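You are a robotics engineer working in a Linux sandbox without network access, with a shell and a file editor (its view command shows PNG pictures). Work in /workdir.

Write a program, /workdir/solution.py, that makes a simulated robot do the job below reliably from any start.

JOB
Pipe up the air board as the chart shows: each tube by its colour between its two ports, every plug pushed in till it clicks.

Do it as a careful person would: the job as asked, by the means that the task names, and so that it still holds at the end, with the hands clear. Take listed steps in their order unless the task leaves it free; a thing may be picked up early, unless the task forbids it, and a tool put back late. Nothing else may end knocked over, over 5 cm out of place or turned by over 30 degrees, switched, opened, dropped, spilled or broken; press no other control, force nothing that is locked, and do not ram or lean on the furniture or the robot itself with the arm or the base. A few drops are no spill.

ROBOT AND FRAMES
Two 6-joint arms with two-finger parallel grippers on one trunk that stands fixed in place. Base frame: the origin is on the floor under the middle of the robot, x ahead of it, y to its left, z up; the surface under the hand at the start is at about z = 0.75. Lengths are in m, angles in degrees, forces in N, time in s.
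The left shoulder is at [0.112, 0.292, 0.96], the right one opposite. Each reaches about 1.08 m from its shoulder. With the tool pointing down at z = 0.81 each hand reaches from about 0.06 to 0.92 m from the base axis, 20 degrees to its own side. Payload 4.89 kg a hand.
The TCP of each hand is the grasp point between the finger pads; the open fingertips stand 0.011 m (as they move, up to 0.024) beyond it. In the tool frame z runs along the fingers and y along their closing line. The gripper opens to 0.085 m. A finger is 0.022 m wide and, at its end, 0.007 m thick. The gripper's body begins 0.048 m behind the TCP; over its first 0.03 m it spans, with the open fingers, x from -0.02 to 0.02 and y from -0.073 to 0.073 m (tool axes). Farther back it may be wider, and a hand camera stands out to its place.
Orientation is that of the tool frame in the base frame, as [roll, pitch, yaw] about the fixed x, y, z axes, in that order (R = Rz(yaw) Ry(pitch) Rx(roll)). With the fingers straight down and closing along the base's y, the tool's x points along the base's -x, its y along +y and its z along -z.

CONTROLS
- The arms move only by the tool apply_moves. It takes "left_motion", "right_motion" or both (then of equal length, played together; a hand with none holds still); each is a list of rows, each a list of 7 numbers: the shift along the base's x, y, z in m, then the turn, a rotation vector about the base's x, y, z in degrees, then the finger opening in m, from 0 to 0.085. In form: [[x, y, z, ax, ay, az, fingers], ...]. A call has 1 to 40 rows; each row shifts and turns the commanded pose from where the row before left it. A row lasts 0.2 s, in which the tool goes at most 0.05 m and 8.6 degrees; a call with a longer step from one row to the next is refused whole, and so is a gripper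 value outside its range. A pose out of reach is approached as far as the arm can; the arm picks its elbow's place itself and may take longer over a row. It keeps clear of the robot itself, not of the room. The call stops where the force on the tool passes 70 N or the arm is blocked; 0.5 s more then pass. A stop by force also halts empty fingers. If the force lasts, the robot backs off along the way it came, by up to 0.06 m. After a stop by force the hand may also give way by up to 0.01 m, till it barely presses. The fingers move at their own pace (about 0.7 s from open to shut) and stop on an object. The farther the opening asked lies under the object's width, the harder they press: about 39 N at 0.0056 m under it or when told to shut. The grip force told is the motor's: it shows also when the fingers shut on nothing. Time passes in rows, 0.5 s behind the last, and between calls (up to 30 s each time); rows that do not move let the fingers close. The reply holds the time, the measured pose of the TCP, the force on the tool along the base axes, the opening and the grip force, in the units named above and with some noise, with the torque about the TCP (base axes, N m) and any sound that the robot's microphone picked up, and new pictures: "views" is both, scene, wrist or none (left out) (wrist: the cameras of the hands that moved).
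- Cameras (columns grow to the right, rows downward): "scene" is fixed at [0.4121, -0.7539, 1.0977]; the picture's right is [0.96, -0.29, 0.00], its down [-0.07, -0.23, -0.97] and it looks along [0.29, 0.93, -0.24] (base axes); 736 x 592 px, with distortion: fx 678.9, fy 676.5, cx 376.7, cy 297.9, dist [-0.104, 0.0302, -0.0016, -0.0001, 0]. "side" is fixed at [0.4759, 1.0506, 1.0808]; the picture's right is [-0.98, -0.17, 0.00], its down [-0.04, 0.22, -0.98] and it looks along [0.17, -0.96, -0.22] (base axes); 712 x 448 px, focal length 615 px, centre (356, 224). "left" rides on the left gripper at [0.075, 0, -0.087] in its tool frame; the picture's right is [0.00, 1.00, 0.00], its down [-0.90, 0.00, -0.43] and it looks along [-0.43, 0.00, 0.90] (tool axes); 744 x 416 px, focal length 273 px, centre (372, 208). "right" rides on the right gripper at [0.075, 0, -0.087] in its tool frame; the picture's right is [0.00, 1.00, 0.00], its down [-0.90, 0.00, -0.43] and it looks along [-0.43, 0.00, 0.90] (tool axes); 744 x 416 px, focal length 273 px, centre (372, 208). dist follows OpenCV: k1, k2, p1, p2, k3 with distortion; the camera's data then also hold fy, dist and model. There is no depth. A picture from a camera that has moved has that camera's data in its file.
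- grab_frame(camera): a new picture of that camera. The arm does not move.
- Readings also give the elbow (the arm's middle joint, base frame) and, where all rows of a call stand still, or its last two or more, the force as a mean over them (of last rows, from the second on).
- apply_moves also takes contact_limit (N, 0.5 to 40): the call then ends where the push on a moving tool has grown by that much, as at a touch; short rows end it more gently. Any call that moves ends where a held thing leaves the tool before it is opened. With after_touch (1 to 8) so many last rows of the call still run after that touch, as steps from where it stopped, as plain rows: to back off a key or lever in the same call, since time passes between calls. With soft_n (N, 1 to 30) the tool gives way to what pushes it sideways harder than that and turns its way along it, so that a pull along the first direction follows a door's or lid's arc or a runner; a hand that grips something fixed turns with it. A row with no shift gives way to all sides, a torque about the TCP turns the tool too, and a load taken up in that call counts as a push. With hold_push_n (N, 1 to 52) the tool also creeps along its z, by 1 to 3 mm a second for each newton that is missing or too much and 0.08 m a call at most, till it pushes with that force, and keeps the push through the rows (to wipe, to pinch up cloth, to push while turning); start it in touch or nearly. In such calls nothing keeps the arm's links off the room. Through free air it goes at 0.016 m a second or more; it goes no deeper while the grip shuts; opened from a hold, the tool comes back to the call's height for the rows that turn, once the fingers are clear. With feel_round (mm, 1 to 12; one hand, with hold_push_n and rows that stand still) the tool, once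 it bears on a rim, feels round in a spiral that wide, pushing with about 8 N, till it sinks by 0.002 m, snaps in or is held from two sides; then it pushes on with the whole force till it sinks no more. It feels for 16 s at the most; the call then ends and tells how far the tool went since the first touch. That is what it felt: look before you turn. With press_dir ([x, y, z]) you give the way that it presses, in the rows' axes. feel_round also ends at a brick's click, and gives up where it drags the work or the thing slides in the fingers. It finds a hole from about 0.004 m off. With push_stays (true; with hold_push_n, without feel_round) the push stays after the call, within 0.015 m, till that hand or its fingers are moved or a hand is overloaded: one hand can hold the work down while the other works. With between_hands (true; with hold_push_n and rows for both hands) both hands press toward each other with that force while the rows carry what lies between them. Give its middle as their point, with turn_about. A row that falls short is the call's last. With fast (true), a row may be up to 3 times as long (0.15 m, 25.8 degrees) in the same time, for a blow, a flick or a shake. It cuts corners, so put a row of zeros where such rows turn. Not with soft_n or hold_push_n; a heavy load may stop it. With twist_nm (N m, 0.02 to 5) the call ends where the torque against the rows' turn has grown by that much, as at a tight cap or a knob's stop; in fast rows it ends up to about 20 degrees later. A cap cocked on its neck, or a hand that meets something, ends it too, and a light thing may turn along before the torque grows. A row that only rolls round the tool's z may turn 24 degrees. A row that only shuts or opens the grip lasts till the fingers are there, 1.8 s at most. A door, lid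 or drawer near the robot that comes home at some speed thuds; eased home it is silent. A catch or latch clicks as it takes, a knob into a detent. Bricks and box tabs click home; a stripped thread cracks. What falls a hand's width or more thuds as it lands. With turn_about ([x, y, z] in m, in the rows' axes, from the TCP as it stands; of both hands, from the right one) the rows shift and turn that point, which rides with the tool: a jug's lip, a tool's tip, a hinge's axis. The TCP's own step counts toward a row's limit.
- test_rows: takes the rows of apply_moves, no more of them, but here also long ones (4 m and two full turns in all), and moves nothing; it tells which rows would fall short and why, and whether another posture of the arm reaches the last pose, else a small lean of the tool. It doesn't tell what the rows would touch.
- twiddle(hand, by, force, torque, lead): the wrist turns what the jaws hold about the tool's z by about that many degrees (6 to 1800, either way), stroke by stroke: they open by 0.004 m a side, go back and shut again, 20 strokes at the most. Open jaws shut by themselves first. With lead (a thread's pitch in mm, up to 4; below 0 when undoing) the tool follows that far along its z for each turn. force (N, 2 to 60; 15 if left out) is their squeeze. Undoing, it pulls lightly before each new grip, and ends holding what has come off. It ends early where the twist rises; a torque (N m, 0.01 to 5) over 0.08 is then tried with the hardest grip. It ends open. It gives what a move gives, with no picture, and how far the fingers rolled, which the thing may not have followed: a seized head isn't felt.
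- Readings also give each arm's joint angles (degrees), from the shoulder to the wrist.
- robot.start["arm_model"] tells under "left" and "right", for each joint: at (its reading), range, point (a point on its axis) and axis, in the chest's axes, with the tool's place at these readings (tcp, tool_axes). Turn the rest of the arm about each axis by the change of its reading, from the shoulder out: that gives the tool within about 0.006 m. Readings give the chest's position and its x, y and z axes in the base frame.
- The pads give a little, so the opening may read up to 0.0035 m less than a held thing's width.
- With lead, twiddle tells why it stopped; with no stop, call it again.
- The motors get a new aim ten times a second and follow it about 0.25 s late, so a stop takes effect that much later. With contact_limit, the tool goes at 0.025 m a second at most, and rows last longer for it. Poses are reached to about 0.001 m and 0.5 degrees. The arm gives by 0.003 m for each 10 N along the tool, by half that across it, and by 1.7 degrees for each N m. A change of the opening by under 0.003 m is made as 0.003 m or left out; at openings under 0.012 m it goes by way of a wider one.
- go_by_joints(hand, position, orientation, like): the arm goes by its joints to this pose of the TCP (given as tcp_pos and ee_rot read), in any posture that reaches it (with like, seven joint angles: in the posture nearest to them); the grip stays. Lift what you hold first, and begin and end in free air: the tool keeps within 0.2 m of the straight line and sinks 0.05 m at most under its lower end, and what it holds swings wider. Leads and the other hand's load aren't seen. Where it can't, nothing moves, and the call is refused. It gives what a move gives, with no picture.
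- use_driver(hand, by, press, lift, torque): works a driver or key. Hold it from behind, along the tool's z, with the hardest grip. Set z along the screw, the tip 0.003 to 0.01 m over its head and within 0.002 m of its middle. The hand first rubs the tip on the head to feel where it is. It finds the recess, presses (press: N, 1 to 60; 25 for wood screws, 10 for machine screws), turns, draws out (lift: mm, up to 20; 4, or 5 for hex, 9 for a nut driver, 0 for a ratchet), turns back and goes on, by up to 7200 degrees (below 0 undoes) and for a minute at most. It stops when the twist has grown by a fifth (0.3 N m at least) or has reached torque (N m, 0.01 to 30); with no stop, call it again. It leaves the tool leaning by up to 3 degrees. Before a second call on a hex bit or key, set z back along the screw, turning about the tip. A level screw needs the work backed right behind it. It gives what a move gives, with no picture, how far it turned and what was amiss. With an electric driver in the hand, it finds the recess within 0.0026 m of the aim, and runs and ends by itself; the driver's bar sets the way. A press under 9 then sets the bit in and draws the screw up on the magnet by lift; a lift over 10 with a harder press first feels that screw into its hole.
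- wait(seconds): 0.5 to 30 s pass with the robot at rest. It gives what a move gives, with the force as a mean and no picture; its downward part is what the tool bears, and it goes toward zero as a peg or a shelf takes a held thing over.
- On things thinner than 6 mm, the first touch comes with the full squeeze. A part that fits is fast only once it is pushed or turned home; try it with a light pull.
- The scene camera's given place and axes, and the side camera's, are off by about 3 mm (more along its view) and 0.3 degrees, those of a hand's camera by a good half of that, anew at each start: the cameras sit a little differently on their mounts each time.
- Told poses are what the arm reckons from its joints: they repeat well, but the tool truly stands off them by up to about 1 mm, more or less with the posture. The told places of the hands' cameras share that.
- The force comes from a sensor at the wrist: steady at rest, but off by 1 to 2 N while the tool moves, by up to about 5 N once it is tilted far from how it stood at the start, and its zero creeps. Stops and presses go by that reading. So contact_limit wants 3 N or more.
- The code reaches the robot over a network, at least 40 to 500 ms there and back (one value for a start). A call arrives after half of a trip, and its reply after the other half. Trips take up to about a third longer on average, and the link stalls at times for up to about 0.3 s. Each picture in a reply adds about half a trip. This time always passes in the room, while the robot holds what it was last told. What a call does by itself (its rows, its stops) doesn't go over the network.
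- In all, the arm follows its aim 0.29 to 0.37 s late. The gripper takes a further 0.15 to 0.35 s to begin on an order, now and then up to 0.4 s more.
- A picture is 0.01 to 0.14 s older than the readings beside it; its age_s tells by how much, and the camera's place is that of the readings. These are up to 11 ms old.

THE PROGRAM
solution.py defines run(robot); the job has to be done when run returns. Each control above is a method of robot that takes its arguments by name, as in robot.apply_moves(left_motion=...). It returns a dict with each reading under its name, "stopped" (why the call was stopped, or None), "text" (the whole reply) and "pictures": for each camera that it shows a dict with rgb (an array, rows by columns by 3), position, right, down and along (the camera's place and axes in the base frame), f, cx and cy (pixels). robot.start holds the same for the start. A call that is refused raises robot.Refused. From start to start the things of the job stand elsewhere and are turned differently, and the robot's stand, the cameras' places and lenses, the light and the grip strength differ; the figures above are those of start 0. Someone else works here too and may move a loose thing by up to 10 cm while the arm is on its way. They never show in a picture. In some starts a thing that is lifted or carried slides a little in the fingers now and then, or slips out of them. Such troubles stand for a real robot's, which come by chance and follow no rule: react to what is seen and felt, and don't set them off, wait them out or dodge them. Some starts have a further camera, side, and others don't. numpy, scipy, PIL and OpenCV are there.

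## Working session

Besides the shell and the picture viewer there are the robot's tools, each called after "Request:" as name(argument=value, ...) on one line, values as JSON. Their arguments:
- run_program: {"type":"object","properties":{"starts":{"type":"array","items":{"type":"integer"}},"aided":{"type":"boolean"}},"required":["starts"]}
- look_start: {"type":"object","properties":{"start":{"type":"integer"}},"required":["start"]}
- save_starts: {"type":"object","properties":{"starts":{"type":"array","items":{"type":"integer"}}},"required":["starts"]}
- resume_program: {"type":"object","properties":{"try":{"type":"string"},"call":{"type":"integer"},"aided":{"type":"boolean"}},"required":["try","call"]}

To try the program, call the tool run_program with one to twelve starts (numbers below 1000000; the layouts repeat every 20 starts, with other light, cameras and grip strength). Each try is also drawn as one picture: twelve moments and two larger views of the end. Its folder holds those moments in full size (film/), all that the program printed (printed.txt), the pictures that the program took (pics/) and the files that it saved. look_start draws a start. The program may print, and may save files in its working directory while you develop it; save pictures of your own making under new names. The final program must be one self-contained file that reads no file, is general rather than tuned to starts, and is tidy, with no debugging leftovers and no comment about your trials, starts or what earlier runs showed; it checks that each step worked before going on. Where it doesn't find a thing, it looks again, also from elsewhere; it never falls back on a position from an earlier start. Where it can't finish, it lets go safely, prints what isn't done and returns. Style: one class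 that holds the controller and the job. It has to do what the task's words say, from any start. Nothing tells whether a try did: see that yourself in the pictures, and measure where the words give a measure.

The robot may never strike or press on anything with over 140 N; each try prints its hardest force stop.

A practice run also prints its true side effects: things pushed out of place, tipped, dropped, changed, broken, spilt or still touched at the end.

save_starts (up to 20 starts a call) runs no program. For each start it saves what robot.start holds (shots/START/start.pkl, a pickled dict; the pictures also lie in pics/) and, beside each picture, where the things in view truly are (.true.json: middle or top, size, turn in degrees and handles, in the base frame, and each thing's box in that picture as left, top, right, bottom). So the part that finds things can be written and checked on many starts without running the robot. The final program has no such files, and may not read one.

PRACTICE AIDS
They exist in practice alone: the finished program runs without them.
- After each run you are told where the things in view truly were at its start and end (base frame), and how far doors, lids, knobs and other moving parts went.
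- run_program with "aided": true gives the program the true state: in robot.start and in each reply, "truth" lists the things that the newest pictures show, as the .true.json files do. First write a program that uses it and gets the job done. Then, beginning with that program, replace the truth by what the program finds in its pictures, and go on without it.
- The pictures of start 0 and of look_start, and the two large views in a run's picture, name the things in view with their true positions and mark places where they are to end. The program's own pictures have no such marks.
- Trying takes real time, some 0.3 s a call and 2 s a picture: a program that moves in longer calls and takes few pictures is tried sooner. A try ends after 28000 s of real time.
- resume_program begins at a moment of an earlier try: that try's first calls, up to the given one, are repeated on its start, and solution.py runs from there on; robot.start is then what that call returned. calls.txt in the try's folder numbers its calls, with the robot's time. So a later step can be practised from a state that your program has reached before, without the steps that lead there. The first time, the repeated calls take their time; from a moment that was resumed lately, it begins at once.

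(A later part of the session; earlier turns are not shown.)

```bash
cd /workdir && ls src dev runs && wc -l src/*.py
```

```text
dev:
base.py
build.sh
cam.py
dbg.py
e1.py
e2.py
e3.py
e4.py
e5.py
e6.py
e7.py
kin.py
lib.py
mont.py
rl.py
sn.py
sol_009.py
t1.py
t10.py
t11.py
t12.py
t13.py
t14.py
t15.py
t2.py
t3.py
t4.py
t5.py
t6.py
t7.py
t8.py
t9.py

runs:
002_start1
003_start1
004_start1
005_start1
006_start0
006_start13
006_start5
006_start9
007_start0
007_start1
007_start13
007_start9
008_start0
008_start1
008_start5
009_start0
009_start1
009_start13
009_start5
010_start10
010_start11
010_start2
010_start3
010_start4
010_start6
010_start7
010_start8

src:
a_head.py
b_motion.py
c_board.py
d_plugs.py
e_take.py
f_connect.py
g_job.py
  119 src/a_head.py
  111 src/b_motion.py
  118 src/c_board.py
  165 src/d_plugs.py
  147 src/e_take.py
   95 src/f_connect.py
   57 src/g_job.py
  812 total
```

```bash
cd /workdir && cat src/a_head.py src/b_motion.py src/c_board.py
```

```text
"""Pipes up the air board: every tube between the two ports that the chart gives for its colour."""
from collections import namedtuple
from itertools import cycle

import cv2
import numpy as np
from scipy.ndimage import maximum_filter
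from scipy.optimize import least_squares
from scipy.spatial import cKDTree
from scipy.spatial.transform import Rotation

HANDS = ("left", "right")
OTHER = {"left": "right", "right": "left"}
SIDE = {"left": 1, "right": -1}
UP = np.array([0.0, 0.0, 1.0])

# The board's make, in its own frame: x away from the robot, y to the left, z up from the mat.
PORTS = {
    "P": (-0.115, 0.051, 0.0505), "A": (-0.115, 0.017, 0.0505),
    "B": (-0.115, -0.017, 0.0505), "X": (-0.115, -0.051, 0.0505),
    "S": (-0.070, 0.135, 0.0605), "T": (-0.070, -0.135, 0.0455),
    "1": (-0.015, 0.089, 0.0435), "2": (-0.015, 0.055, 0.0435), "3": (-0.015, 0.021, 0.0435),
    "4": (-0.015, -0.021, 0.0435), "5": (-0.015, -0.055, 0.0435), "6": (-0.015, -0.089, 0.0435),
    "C": (0.085, 0.120, 0.0585), "D": (0.085, 0.080, 0.0585),
    "E": (0.085, -0.080, 0.0585), "F": (0.085, -0.120, 0.0585),
}
TABLE_Z = 0.75
MAT_THICKNESS = 0.0085

CHART = [("red", "S", "P"), ("yellow", "T", "X"), ("blue", "A", "2"), ("blue", "1", "C"), ("blue", "3", "F"),
         ("black", "B", "5"), ("black", "4", "D"), ("black", "6", "E")]

# A plug along its axis, from the middle of its white sleeve toward the tip of its stem.
SLEEVE_RADIUS, STEM_RADIUS, COLLAR_RADIUS = 0.0065, 0.003, 0.0058
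COLLAR_END, SLEEVE_BACK, SLEEVE_FRONT, TIP = -0.014, -0.012, 0.012, 0.027
SEATED_DEPTH = 0.0145
PLUG_EDGES = ("stem", "front", "back", "tube", "tip", "shoulder", "collar")
# Each colour as the logarithms of its red, green and blue over those of white, less their mean.
HUES = {"red": (0.67, -0.33, -0.35), "yellow": (0.42, 0.25, -0.68),
        "blue": (-0.63, 0.14, 0.5), "black": (0.0, 0.0, 0.0)}

# The grip for pushing: the fingers slant to the plug, so that the tube runs clear of the palm.
SLANT = 30.0
GRIP_DEPTH = 0.0165
FINGER_ROW = 228

HANDOVER_X = -0.27
# Held plug (y, z, tilt) and free plug (y on the other side, z, tilt), for a steep grip and for a level one.
HANGING = {True: ((0.089, 0.204, 25), (0.072, 0.079, 14)), False: ((0.053, 0.272, 70), (0.088, 0.076, 8))}
CARRY_HEIGHT, CLEAR_HEIGHT = 0.19, 0.24
LOOKOUTS = ((-0.11, 0.26, 0.17),)
PROBES = 0.001 * np.array([(0, 0), (2, 0), (-2, 0), (1, 1.8), (-1, -1.8), (1, -1.8), (-1, 1.8),
                           (4, 0), (-4, 0), (6, 0), (-6, 0)])
TRIES = 6


def unit(v):
    return v / np.linalg.norm(v, axis=-1, keepdims=True)


def turn(axis, degrees):
    """The rotation matrix for a turn about an axis."""
    return Rotation.from_rotvec(unit(np.asarray(axis, float)) * degrees, degrees=True).as_matrix()


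def heading(degrees):
    return np.array([np.cos(np.radians(degrees)), np.sin(np.radians(degrees)), 0.0])


def leaning(azimuth, tilt):
    """Tool axes with the wrist tilted toward an azimuth; the hand's camera is on that side."""
    return turn(UP, azimuth - 180) @ turn((0, 1, 0), -tilt) @ np.diag([-1.0, 1.0, -1.0])


def project(view, points):
    """Pixels of base frame points (..., 3) in a picture."""
    local = (points - view["origin"]) @ view["axes"]
    depth = np.maximum(local[..., 2], 1e-3)
    x, y = local[..., 0] / depth, local[..., 1] / depth
    if view.get("dist") is not None:
        k1, k2, p1, p2, k3 = view["dist"]
        r = np.minimum(x * x + y * y, 4.0)
        gain = 1 + r * (k1 + r * (k2 + r * k3))
        x, y = (x * gain + 2 * p1 * x * y + p2 * (r + 2 * x * x),
                y * gain + p1 * (r + 2 * y * y) + 2 * p2 * x * y)
    return np.stack([view["cx"] - 0.5 + view["f"] * x,
                     view["cy"] - 0.5 + view.get("fy", view["f"]) * y], -1)


def colours_at(view, points):
    """The picture's colours at a grid of base frame points (rows, columns, 3); black outside it."""
    pixels = project(view, points).astype(np.float32)
    return cv2.remap(view["image"], pixels[..., 0], pixels[..., 1], cv2.INTER_LINEAR)


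def plane_grid(middle, first, second, half, step):
    """Points of a plane round a middle, rows along the first direction, columns along the second."""
    a, b = (np.arange(-round(h / step), round(h / step) + 1) * step for h in half)
    return middle + a[:, None, None] * first + b[None, :, None] * second


def peaks(score, floor, apart, most):
    """Rows and columns of the best local maxima."""
    found = np.argwhere((score == maximum_filter(score, apart)) & (score > floor))
    return found[np.argsort(-score[tuple(found.T)])][:most]


def ramp(value, zero, one):
    return np.clip((value - zero) / (one - zero), 0, 1)


Plug = namedtuple("Plug", "middle nose")


class Trouble(Exception):
    """A step did not work."""


class AirBoardJob:
    def __init__(self, robot):
        self.robot = robot
        self.now = dict(robot.start)
        self.aim = {hand: self.pose(hand) for hand in HANDS}
        self.jaws = {hand: min(self.now[f"{hand}_gripper_width"], 0.085) for hand in HANDS}
        self.mount = {hand: np.zeros(6) for hand in HANDS}
        self.origin, self.yaw, self.ports = None, 0.0, {}
        self.held, self.ready, self.anchor = {}, set(), None
        self.offsets = {hand: [np.zeros(3)] for hand in HANDS}
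        self.sounds = []

    # ------------------------------------------------------------------ arms

    def pose(self, hand):
        axes = Rotation.from_euler("xyz", self.now[f"{hand}_ee_rot"], degrees=True).as_matrix()
        return np.array(self.now[f"{hand}_tcp_pos"], float), axes

    def send(self, rows, **options):
        """Plays rows for one or both hands, and keeps the readings and the commanded poses."""
        motions = {f"{hand}_motion": [[float(v) for v in row] for row in part] for hand, part in rows.items()}
        try:
            reply = self.robot.apply_moves(**motions, **options)
        except self.robot.Refused as refusal:
            raise Trouble(f"a move was refused: {refusal}") from None
        self.now.update(reply)
        self.sounds.append(str(reply.get("heard") or ""))
        for hand, part in rows.items():
            place, axes = self.aim[hand]
            if not reply["stopped"]:
                share = 1.0
            elif "row's line" in reply["stopped"]:
                way = np.sum(part, 0)[:3]
                share = (self.pose(hand)[0] - place) @ way / max(way @ way, 1e-9)
            else:
                (place, axes), share = self.pose(hand), 0.0
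            for row in part:
                place = place + share * row[:3]
                axes = Rotation.from_rotvec(share * row[3:6], degrees=True).as_matrix() @ axes
            self.aim[hand] = (place, axes)
        for hand in self.held:
            if self.now[f"{hand}_gripper_width"] < 0.003:
                raise Trouble(f"the plug slipped out of the {hand} hand")
        return reply

    def rows_through(self, ways, step, swing):
        """Rows that lead the hands through their lists of poses, reaching each one together."""
        rows = {hand: [] for hand in ways}
        last = {hand: self.aim[hand] for hand in ways}
        for k in range(max(map(len, ways.values()))):
            legs = {}
            for hand, way in ways.items():
                place, axes = way[min(k, len(way) - 1)]
                spin = Rotation.from_matrix(axes @ last[hand][1].T).as_rotvec(degrees=True)
                legs[hand] = np.concatenate([place - last[hand][0], spin])
                last[hand] = (place, axes)
            count = max(max(np.linalg.norm(leg[:3]) / step, np.linalg.norm(leg[3:]) / swing) for leg in legs.values())
            count = max(1, int(np.ceil(count)))
            for hand, leg in legs.items():
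                rows[hand] += [np.append(leg / count, self.jaws[hand])] * count
        return rows

    def still(self, hand, count):
        return [np.append(np.zeros(6), self.jaws[hand])] * count

    def move(self, ways, step=0.048, swing=8.4, rest=0, look=False, **options):
        """Moves through the poses given for each hand; with look, returns the hands' views at the end."""
        rows = self.rows_through(ways, step, swing)
        rows = {hand: part + self.still(hand, max(rest, 2 * look)) for hand, part in rows.items()}
        count = len(next(iter(rows.values())))
        for first in range(0, count, 40):
            views = "wrist" if look and first + 40 >= count else "none"
            reply = self.send({hand: part[first:first + 40] for hand, part in rows.items()}, views=views, **options)
            if reply["stopped"]:
                if "contact_limit" in options:
                    return reply
                raise Trouble(f"a move was stopped: {reply['stopped']}")
        for hand in ways if "contact_limit" not in options else ():
            short = np.linalg.norm(self.pose(hand)[0] - self.aim[hand][0])
            if short > 0.004:
                self.aim[hand] = self.pose(hand)
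            if short > 0.01:
                raise Trouble(f"the {hand} hand fell short of its aim")
        if look:
            return {hand: self.view(hand, reply["pictures"].get(hand)) for hand in ways}
        return reply

    def grip(self, opening, *hands):
        self.jaws.update({hand: opening for hand in hands})
        self.send({hand: self.still(hand, 1) for hand in hands})

    # --------------------------------------------------------------- cameras

    def view(self, camera, picture=None):
        """A picture (a new one unless given) with its camera's corrected place and axes."""
        if picture is None:
            picture = self.robot.grab_frame(camera=camera)["pictures"][camera]
        axes = np.stack([picture["right"], picture["down"], picture["along"]], 1).astype(float)
        view = dict(picture, camera=camera, told_axes=axes, image=np.asarray(picture["rgb"], np.float32),
                    opening=self.now.get(f"{camera}_gripper_width"))
        return self.mounted(view, self.mount.get(camera, np.zeros(6)))

    def glance(self, hand):
        """A hand's view after a moment at rest."""
        return self.view(hand, self.send({hand: self.still(hand, 2)}, views="wrist")["pictures"].get(hand))

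    @staticmethod
    def mounted(view, mount):
        axes = view["told_axes"]
        return dict(view, origin=view["position"] + axes @ mount[:3],
                    axes=axes @ Rotation.from_rotvec(mount[3:]).as_matrix())

    # ------------------------------------------------------------- the board

    def at(self, x, y, z):
        """A point of the board's frame in the base frame."""
        return self.origin + turn(UP, self.yaw) @ (x, y, z)

    def on_board(self, points):
        return (points - self.origin) @ turn(UP, self.yaw)

    def lean(self, azimuth, tilt):
        return leaning(azimuth + self.yaw, tilt)

    @staticmethod
    def collar_match(view, grid, step):
        """How much each point of a level grid looks like the middle of a port's blue collar."""
        colours = colours_at(view, grid)
        blueness = colours[..., 2] - colours[..., 0]
        ring = np.arange(-round(0.0056 / step), round(0.0056 / step) + 1) * step
        radius = np.hypot(ring[:, None], ring[None, :])
        inside = radius < 0.0056
        pattern = np.clip((radius - 0.0037) / max(step, 0.0008) + 0.5, 0, 1)
        pattern = (pattern - pattern[inside].mean()) * inside
        mean = inside.astype(np.float32) / inside.sum()
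        spread = cv2.filter2D(blueness ** 2, -1, mean) - cv2.filter2D(blueness, -1, mean) ** 2
        match = cv2.filter2D(blueness, -1, (pattern / np.sqrt((pattern ** 2).sum() * inside.sum())).astype(np.float32))
        return match / np.sqrt(np.maximum(spread, 0) + 16)

    def spot_board(self, view):
        """The board's origin and yaw from the pattern of its ports, with the number that agree."""
        step, model = 0.001, np.array(list(PORTS.values()))
        floor = TABLE_Z + MAT_THICKNESS
        middle = np.array([*view["origin"][:2], floor + model[:, 2].mean()]) + 0.15 * view["axes"][:, 2] * (1, 1, 0)
        grid = plane_grid(middle, heading(0), heading(90), (0.3, 0.45), step)
        rays = grid[tuple(peaks(self.collar_match(view, grid, step), 0.3, 13, 60).T)] - view["origin"]
        if len(rays) < 6:
            return 0, None, None
        reach = (floor + model[None, :, 2] - view["origin"][2]) / rays[:, None, 2]
        seen = view["origin"] + rays[:, None] * reach[..., None]
        best = (0, None, None)
        for yaw in np.arange(-30.0, 30.5, 1.0):
            votes = (seen - model @ turn(UP, yaw).T).reshape(-1, 3)
            tree = cKDTree(votes)
            near = max(tree.query_ball_point(votes, 0.004), key=len)
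            origin = votes[near].mean(0)
            count = len(near) - np.linalg.norm(votes[near] - origin, axis=1).mean() / 0.004
            if count > best[0]:
                best = (count, origin, yaw)
        return best

    def find_board(self):
        found = [self.spot_board(self.view(hand, self.now["pictures"].get(hand))) for hand in HANDS]
        places = [(0.62, 0.12), (0.72, 0.12), (0.52, 0.12), (0.62, 0.32), (0.62, 0.14)]
        for x, y in places:
            if max(count for count, _, _ in found) > 7:
                break
            views = self.move({hand: [(np.array([x, SIDE[hand] * y, 1.04]), leaning(180, -15))] for hand in HANDS},
                              look=True)
            found += [self.spot_board(view) for view in views.values()]
        count, self.origin, self.yaw = max(found, key=lambda result: result[0])
        if count <= 7:
            raise Trouble("the air board was not found")
        self.ports = {name: self.at(*place) for name, place in PORTS.items()}

    def port_pixel(self, view, place):
        """Where the port near a place shows in a picture, or None if it is not plain to see."""
        step = 0.00025
        grid = plane_grid(place, heading(0), heading(90), (0.012, 0.012), step)
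        match = self.collar_match(view, grid, step)[23:-23, 23:-23]
        i, j = np.unravel_index(match.argmax(), match.shape)
        if match[i, j] < 0.72 or min(i, j) == 0 or max(i, j) == len(match) - 1:
            return None
        shift = [0.5 * (a - c) / (a - 2 * b + c) for a, b, c in (match[i - 1:i + 2, j], match[i, j - 1:j + 2])]
        return project(view, grid[i + 23, j + 23] + np.array([*shift, 0]) * step)

    def measure_board(self, views):
        """Fits the board's pose, each port's place and the cameras' mounts to all the views."""
        model = np.array(list(PORTS.values()))
        sightings = []
        for view in views:
            pixels = {k: self.port_pixel(view, place) for k, place in enumerate(self.ports.values())}
            pixels = {k: pixel for k, pixel in pixels.items() if pixel is not None}
            if len(pixels) >= 4:
                sightings.append((view, list(pixels), np.array(list(pixels.values()))))

        def unpack(x):
            mounts = dict(zip(HANDS, x[:12].reshape(2, 6)))
            origin, yaw = self.origin + x[12:15], self.yaw + np.degrees(x[15])
            return mounts, origin, yaw, origin + (model + x[16:64].reshape(-1, 3)) @ turn(UP, yaw).T

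        def misfit(x):
            mounts, _, _, ports = unpack(x)
            sways = x[64:].reshape(-1, 3)
            parts = [(project(self.mounted(view, mounts[view["camera"]]), ports[which] + sway) - pixels).ravel() / 0.15
                     for (view, which, pixels), sway in zip(sightings, sways)]
            return np.concatenate(parts + [x[:12] / np.tile([0.0015] * 3 + [0.003] * 3, 2),
                                           x[16:64] / 0.0003, x[64:] / 0.0002])

        if any(sum(view["camera"] == hand for view, _, _ in sightings) < 2 for hand in HANDS):
            return False
        fit = least_squares(misfit, np.zeros(64 + 3 * len(sightings)), loss="soft_l1", x_scale=1e-3, max_nfev=12)
        self.mount, self.origin, self.yaw, ports = unpack(fit.x)
        self.ports = dict(zip(PORTS, ports))
        return np.median(np.abs(fit.fun)) < 2

    def survey(self):
        """Looks at the ports with both hands from several sides."""
        self.find_board()
        for rise in (0.0, 0.04, 0.08):
            views = []
            for x, y, z, azimuth, tilt in ((0.02, 0.13, 0.20, 180, -20), (-0.03, 0.13, 0.14, 95, 10),
                                           (-0.13, 0.12, 0.15, 160, 25)):
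                ways = {hand: [(self.at(x, SIDE[hand] * y, z + rise), self.lean(180 + SIDE[hand] * (azimuth - 180), tilt))]
                        for hand in HANDS}
                views += self.move(ways, look=True).values()
            if self.measure_board(views):
                return
        raise Trouble("the ports could not be measured")
```

```bash
cd /workdir && cat src/d_plugs.py src/e_take.py
```

```text
    # ---------------------------------------------------------- seeing plugs

    @staticmethod
    def spot_plugs(view, middle, first, second, half, angles):
        """(score, colour, plug) for plugs in or near a plane, best first; angles count from its first direction."""
        step, rim = 0.001, 31
        grid = plane_grid(middle, first, second, np.add(half, rim * step), step)
        image = np.log(cv2.GaussianBlur(colours_at(view, grid), (0, 0), 0.8) + 10)
        size = lambda difference: np.sqrt(np.einsum("...k,...k", difference, difference))
        darkest = image.min(-1)
        likely = cv2.dilate(darkest, np.ones((15, 15))) - darkest > 0.45
        likely = cv2.dilate(likely.astype(np.uint8), np.ones((33, 33))) > 0
        likely &= image.max(-1) - darkest < 0.5
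        pixels = project(view, grid)
        likely &= (pixels > 8).all(-1) & (pixels < np.array(view["image"].shape[1::-1]) - 8).all(-1)
        likely &= (pixels[..., 1] < FINGER_ROW) | (np.abs(pixels[..., 0] - view["cx"]) < 700 * view["opening"])
        rows, columns = np.argwhere(likely[rim:-rim, rim:-rim]).T + rim
        best, best_angle, tints = np.zeros(darkest.shape), np.zeros(darkest.shape), np.zeros(image.shape)
        for angle in angles:
            cos, sin = heading(angle)[:2]

            def at(along, across=0.0, source=image):
                return source[i + round(along * cos - across * sin), j + round(along * sin + across * cos)]

            i, j = rows, columns
            dim = np.maximum(at(-15, 0, darkest), at(-23, 0, darkest))
            keep = np.minimum(at(-7, 0, darkest), at(7, 0, darkest)) - dim > 0.35
            i, j = rows[keep], columns[keep]
            sleeve = [at(along, across) for along in (-7, 0, 7) for across in (-3, 3)]
            white = sum(sleeve) / len(sleeve)
            tube, stem = (at(-19) + at(-23) + at(-27)) / 3, (at(17) + at(20) + at(23)) / 3
            score = ramp(sum(size(part - white) for part in sleeve) / len(sleeve), 0.6, 0.05)
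            score *= ramp(size(stem - white), 1.6, 0.7)
            score *= np.tanh(np.minimum(size(tube - at(-23, 7)), size(tube - at(-23, -7))) / 0.6)
            score *= np.tanh(size(at(-15) - at(-8)) / 1.2) * np.tanh(size(at(-15, 3) + at(-15, -3) - 2 * white) / 2)
            score *= 0.2 + 0.8 * np.tanh(np.minimum(size(stem - at(20, 7)), size(stem - at(20, -7))) / 0.25)
            score *= 0.6 + 0.4 * np.tanh((size(white - at(0, 9.5)) + size(white - at(0, -9.5))) / 0.6)
            better = score > best[i, j]
            where = i[better], j[better]
            best[where], best_angle[where] = score[better], angle
            tints[where] = ((at(-15) + tube) / 2 - white)[better]
        found = []
        for where in map(tuple, peaks(best, 0.08, 21, 24)):
            hue = tints[where] - tints[where].mean()
            colour = min(HUES, key=lambda name: np.linalg.norm(hue - HUES[name]))
            nose = heading(best_angle[where])[:2] @ np.array([first, second])
            found.append((best[where], colour, Plug(grid[where], nose)))
        return found

    @staticmethod
    def outline(view, middles, noses, girths, parts):
        """For each guess, points on the named edges of a plug and the directions across those edges."""
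        sight = unit(view["origin"] - middles)
        sideways = unit(np.cross(noses, sight))
        facing = np.cross(sideways, noses)
        toward = np.sign((noses * sight).sum(-1))[:, None, None]
        middles, noses, sideways, facing, girths = (v[:, None] for v in (middles, noses, sideways, facing, girths))
        share = np.linspace(0, 1, 5)[None, :, None]
        edges = []
        flanks = {"stem": (STEM_RADIUS, SLEEVE_FRONT + 0.004, TIP - 0.002),
                  "front": (SLEEVE_RADIUS, 0.002, SLEEVE_FRONT - 0.001),
                  "back": (SLEEVE_RADIUS, SLEEVE_BACK + 0.003, -0.002),
                  "tube": (STEM_RADIUS, COLLAR_END - 0.009, COLLAR_END - 0.004)}
        for name, (radius, start, end) in flanks.items():
            if name in parts:
                axis = middles + noses * (start + share * (end - start))
                edges += [(axis + sign * (radius + girths) * sideways, sideways) for sign in (-1, 1)]
        rims = {"tip": (TIP, STEM_RADIUS - 0.0006, -toward, 40), "shoulder": (SLEEVE_FRONT, SLEEVE_RADIUS, 1, 25),
                "collar": (SLEEVE_BACK, COLLAR_RADIUS, 1, 40)}
        for name, (along, radius, near, arc) in rims.items():
            if name in parts:
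                angle = np.radians(arc * (2 * share - 1))
                rim = radius * (near * np.cos(angle) * facing + np.sin(angle) * sideways)
                edges.append((middles + noses * along + rim, noses))
        points = np.stack([points for points, _ in edges], 1)
        return points, np.stack([np.broadcast_to(across, points[:, 0].shape) for _, across in edges], 1)

    def outline_score(self, view, guesses, parts, blur):
        """How well each guess's outline lies on edges of the picture: about 1 for a perfect match."""
        slopes = view.setdefault("slopes", {})
        if blur not in slopes:
            smooth = cv2.GaussianBlur(np.log(view["image"] + 20), (0, 0), blur)
            slopes[blur] = [cv2.Sobel(smooth, cv2.CV_32F, dx, 1 - dx, ksize=1, scale=blur + 0.7) for dx in (1, 0)]
        points, across = self.outline(view, *guesses, parts)
        pixels = project(view, points)
        normals = unit(project(view, points + 1e-4 * across) - pixels)
        where = pixels.reshape(len(pixels), -1, 2).astype(np.float32)
        slope = sum(cv2.remap(image, where, None, cv2.INTER_CUBIC).reshape(*pixels.shape[:-1], 3) * normals[..., [k]]
                    for k, image in enumerate(slopes[blur]))
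        strength = np.linalg.norm(slope.mean(2), axis=-1)
        return np.log1p(strength / 0.15).mean(1) / 1.5

    def fit_plug(self, sights, plug, shifts, swings):
        """Fits a plug to (view, parts) pairs; shifts (m) and swings of its nose span how far it may be off."""
        random = np.random.default_rng(0)
        shifts, swings = (np.reshape(span, (-1, 3)) for span in (shifts, swings))
        count = len(shifts) + len(swings) + 1
        mean, spread = np.zeros(count), np.eye(count)
        for blur in (2.0, 2.0, 2.0, 1.2, 1.2, 1.2, 0.7, 0.7, 0.7, 0.7):
            tries = mean + random.standard_normal((120 * count, count)) @ spread.T
            middles = plug.middle + tries[:, :len(shifts)] @ shifts
            noses = unit(plug.nose + tries[:, len(shifts):-1] @ swings)
            girths = 0.0004 * np.tanh(tries[:, -1:]) - 0.0003
            scores = np.mean([self.outline_score(view, (middles, noses, girths), parts, blur) for view, parts in sights], 0)
            best = np.argsort(0.002 * (tries ** 2).sum(1) - scores)[:12 * count]
            mean = tries[best].mean(0)
            spread = np.linalg.cholesky(np.atleast_2d(np.cov(tries[best].T)) * 1.2 + 0.03 * spread @ spread.T)
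        return Plug(middles[best].mean(0), unit(noses[best].mean(0))), scores[best].mean()


    def sight_plug(self, view, colour, guess, span, angles):
        """The plug of this colour that shows within span of a guess, or None."""
        sight = unit(guess.middle - view["origin"])
        across = unit(np.cross(guess.nose, sight))
        spots = [spot for farther in (-0.6 * span, 0, 0.7 * span)
                 for spot in self.spot_plugs(view, guess.middle + farther * sight, guess.nose, across, (span, span), angles)
                 if spot[1] == colour]
        best = (0.75, None)
        for score, _, plug in sorted(spots, key=lambda spot: -spot[0])[:4]:
            shifts = [0.0015 * across, 0.0015 * np.cross(sight, across), 0.008 * sight]
            fitted, match = self.fit_plug([(view, PLUG_EDGES)], plug, shifts, 0.06 * across)
            match += 0.5 * score - 3 * np.linalg.norm(fitted.middle - guess.middle)
            if match > best[0]:
                best = (match, fitted)
        return best[1]

    @staticmethod
    def cross_sights(sights, guess):
        """The plug where the lines of sight meet, and the widest gap by which one of them misses it."""
        rays = [unit(plug.middle - view["origin"]) for view, plug in sights]
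        flat = [np.eye(3) - np.outer(ray, ray) for ray in rays]
        pull = 0.002 * np.eye(3)
        middle = np.linalg.solve(sum(flat) + pull, pull @ sights[-1][1].middle
                                 + sum(part @ view["origin"] for part, (view, _) in zip(flat, sights)))
        normals = [unit(np.cross(ray, plug.nose)) for ray, (_, plug) in zip(rays, sights)]
        nose = np.linalg.solve(sum(np.outer(normal, normal) for normal in normals) + 10 * pull, guess.nose)
        gap = max(np.linalg.norm(part @ (middle - view["origin"])) for part, (view, _) in zip(flat, sights))
        return Plug(middle, unit(nose)), gap

    def locate(self, hand, colour, guess, station, span, angles):
        """Looks at a plug from either side and from straight ahead, till three views agree on its place."""
        plug, sights, misses, last = guess, [], 0, None
        sides = cycle((1, -1, 0))
        side = next(sides)
        for _ in range(24):
            view = self.move({hand: [station(plug, side)]}, look=True)[hand] if last is None else self.glance(hand)
            seen = self.sight_plug(view, colour, plug, span, angles)
            if seen is None:
                plug, sights, misses, last, side = guess, [], misses + 1, None, next(sides)
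                if misses > 2:
                    break
                continue
            if not sights and self.held:
                pixel = project(view, seen.middle)
                moving, last = last is None or np.linalg.norm(pixel - last) > 1.2, pixel
                if moving:
                    continue
            sights, last, side = sights + [(view, seen)], None, next(sides)
            plug, gap = self.cross_sights(sights, plug)
            if gap > 0.0012 or np.linalg.norm(plug.middle - seen.middle) > 0.03:
                plug, sights = Plug(seen.middle, guess.nose), []
            elif len(sights) == 3:
                swings = 0.03 * np.linalg.svd(plug.nose[None])[2][1:]
                return self.fit_plug([(view, PLUG_EDGES) for view, _ in sights], plug, 0.0005 * np.eye(3), swings)[0]
        raise Trouble(f"the {colour} plug was not seen at rest")

    # -------------------------------------------------------- getting a tube

    def held_plug(self, hand):
        place, axes = self.pose(hand)
        return Plug(place + axes @ self.held[hand].middle, axes @ self.held[hand].nose)

    def holding(self, hand, point, azimuth, tilt=0.0, along=TIP):
        """The pose that has a spot along the held plug at a point, its nose tilted from down toward an azimuth."""
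        middle, nose = self.held[hand]
        slant = np.degrees(np.arctan2(nose[0], nose[2]))
        axes = self.lean(azimuth, slant - tilt) if slant > 0 else self.lean(azimuth + 180, slant + tilt)
        return point - axes @ (middle + along * nose), axes

    @staticmethod
    def grasp_pose(plug, closing, slant, depth):
        """The pose that has a plug this far beyond the TCP, at a slant to the fingers."""
        y = unit(closing - (closing @ plug.nose) * plug.nose)
        z = turn(y, -slant) @ plug.nose
        return plug.middle - depth * z, np.stack([np.cross(y, z), y, z], 1)

    def close_on(self, hand, plug):
        """Shuts the fingers on a plug and notes where it sits between them."""
        self.grip(0.0, hand)
        if not 0.0095 < self.now[f"{hand}_gripper_width"] < 0.0145:
            raise Trouble(f"the {hand} hand did not get the plug's sleeve")
        place, axes = self.pose(hand)
        self.held[hand] = Plug((plug.middle - place) @ axes * (1, 0, 1), unit(plug.nose @ axes * (1, 0, 1)))

    def let_go(self, hand, opening):
        self.held.pop(hand, None)
        self.ready.discard(hand)
        self.grip(opening, hand)

    def lookout(self, hand, x, y, z):
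        return self.at(x, SIDE[hand] * y, z), self.lean(180, 0)

    def find_tube(self, colour):
        """A loose plug of this colour, and the hand that is to pick it up."""
        self.jaws.update({hand: 0.023 for hand in HANDS})
        for place in LOOKOUTS:
            views = self.move({hand: [self.lookout(hand, *place)] for hand in HANDS}, look=True)
            found = []
            for hand, view in views.items():
                middle = self.at(place[0] - 0.03, SIDE[hand] * place[1], SLEEVE_RADIUS)
                spots = self.spot_plugs(view, middle, heading(0), heading(90), (0.13, 0.2), range(0, 360, 10))
                for score, _, plug in [spot for spot in spots if spot[1] == colour][:4]:
                    across = np.cross(plug.nose, UP)
                    plug, match = self.fit_plug([(view, PLUG_EDGES)], plug, [0.001 * across, 0.001 * plug.nose], 0.06 * across)
                    found.append((score * match, hand, plug))
            best = max(found, key=lambda spot: spot[0], default=(0,))
            if best[0] > 0.7:
                return best[1:]
        raise Trouble(f"no loose {colour} tube was found")

    def pick(self, hand, colour, plug):
        """Picks a lying plug up from above."""
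        slant = 90 if plug.nose @ heading(self.yaw) < 0.3 else -90

        def closing(plug):
            return np.sign(slant) * unit(np.cross(plug.nose, UP))

        def station(plug, side):
            level = Plug(plug.middle, unit(plug.nose * (1, 1, 0)))
            place, axes = self.grasp_pose(level, closing(level), slant, 0.11 if side else 0.07)
            return place + 0.05 * side * SIDE[hand] * axes[:, 1], axes

        plug = self.locate(hand, colour, plug, station, 0.02, range(-12, 13, 6))
        line = closing(plug)
        x, y, _ = self.on_board(plug.middle)
        if abs(y) < 0.225 and -0.2 < x < 0.16:
            line = line - 0.11 * UP * (line @ heading(self.yaw + 90 * np.sign(y)))
        reply = self.move({hand: [self.grasp_pose(plug, line, slant, 0.033)]}, step=0.005, contact_limit=5)
        if not reply["stopped"]:
            reply = self.move({hand: [self.grasp_pose(plug, line, slant, 0.014)]}, step=0.003, contact_limit=4)
        place, axes = self.pose(hand)
        self.note("pick", hand, self.on_board(plug.middle) * 1000, round((plug.middle - place) @ axes[:, 2] * 1000, 1), bool(reply["stopped"]))  # dev
        if (plug.middle - place) @ axes[:, 2] > 0.025:
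            raise Trouble(f"something is in the way of the {colour} plug")
        if reply["stopped"]:
            self.move({hand: [(place + 0.001 * UP, axes)]})
        self.close_on(hand, plug)

    def withdraw(self):
        """Brings the tube that one hand holds to the free strip in front of the board."""
        (hand,) = self.held
        side = SIDE[hand]
        place, axes = self.pose(hand)
        x, y, z = self.on_board(place)
        in_lane = abs(y) > 0.19 and x < -0.1 and z < 0.05 and self.held_plug(hand).nose @ heading(self.yaw) < -0.95
        if in_lane:
            way = [(self.at(-0.2, y, 0.22), axes), (self.at(-0.3, y, 0.29), axes)]
        else:
            way = [(self.at(x, y, 0.42), axes), (self.at(-0.3, side * 0.2, 0.42), self.lean(180, 0))]
        aside = self.at(HANDOVER_X, -side * 0.24, 0.22), self.lean(180 + side * 55, 20)
        self.move({hand: [(place + 0.04 * UP, axes)] + way, OTHER[hand]: [self.aim[OTHER[hand]], aside]})

    def hang(self, taker):
        """Lets a plug hang free in front of the taker, which lets go of it if it has it; returns where it hangs."""
        holder = OTHER[taker]
        side = SIDE[holder]
        steep = abs(self.held[holder].nose[2]) > 0.5
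        (y, z, tilt), (free_y, free_z, free_tilt) = HANGING[bool(steep)]
        free = Plug(self.at(HANDOVER_X, -side * free_y, free_z), turn(heading(self.yaw), -side * free_tilt) @ -UP)
        ways = {holder: [self.holding(holder, self.at(HANDOVER_X, side * y, z), 180 - side * 90, tilt, 0)]}
        if taker not in self.held:
            self.move(ways)
            return free
        tilt = free_tilt if abs(self.held[taker].nose[2]) > 0.5 else 45
        place, axes = self.holding(taker, free.middle + 0.015 * UP, 180 + side * 90, tilt, 0)
        self.move({**ways, taker: [(place, axes)]}, step=0.03)
        self.let_go(taker, 0.04)
        self.move({taker: [(place - 0.07 * axes[:, 2], axes)]})
        return free

    def take(self, hand, colour, plug):
        """Takes the plug that hangs from the other hand, in the grip for pushing."""
        azimuth = 180 - SIDE[hand] * 90

        def station(plug, side):
            axes = self.lean(azimuth - SIDE[hand] * side * 35, 20)
            return plug.middle - 0.09 * axes[:, 2], axes

        self.jaws[hand] = 0.04
        plug = self.locate(hand, colour, plug, station, 0.05, range(-24, 25, 6))
        closing = self.lean(azimuth, 0)[:, 1]
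        self.move({hand: [self.grasp_pose(plug, closing, SLANT, depth) for depth in (0.06, GRIP_DEPTH)]}, step=0.025)
        self.close_on(hand, plug)
        self.ready.add(hand)
        self.check_grip(hand, self.view(hand))

    def check_grip(self, hand, view):
        """Checks in the hand's own view that the plug still sits in the fingers as it was taken."""
        plug, across = self.held_plug(hand), self.pose(hand)[1][:, 1]
        kept = self.fit_plug([(view, PLUG_EDGES)], plug, [0.0007 * across, 0.0007 * plug.nose], [])[1]
        moved, match = self.fit_plug([(view, PLUG_EDGES)], plug, [0.0007 * across, 0.004 * plug.nose], 0.1 * np.cross(across, plug.nose))
        self.note("grip", hand, round(kept, 2), round(match, 2), round((moved.middle - plug.middle) @ plug.nose * 1000, 1), round(np.degrees(moved.nose @ np.cross(across, plug.nose))))  # dev

    def gather(self, colour):
        """Goes on from whatever the hands hold, till each has a plug of one tube in the grip for pushing."""
        if not self.held:
            hand, plug = self.find_tube(colour)
            self.pick(hand, colour, plug)
            self.withdraw()
        while len(self.ready) < 2:
            taker = min(HANDS, key=lambda hand: (hand in self.held, hand in self.ready))
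            self.take(taker, colour, self.hang(taker))
```

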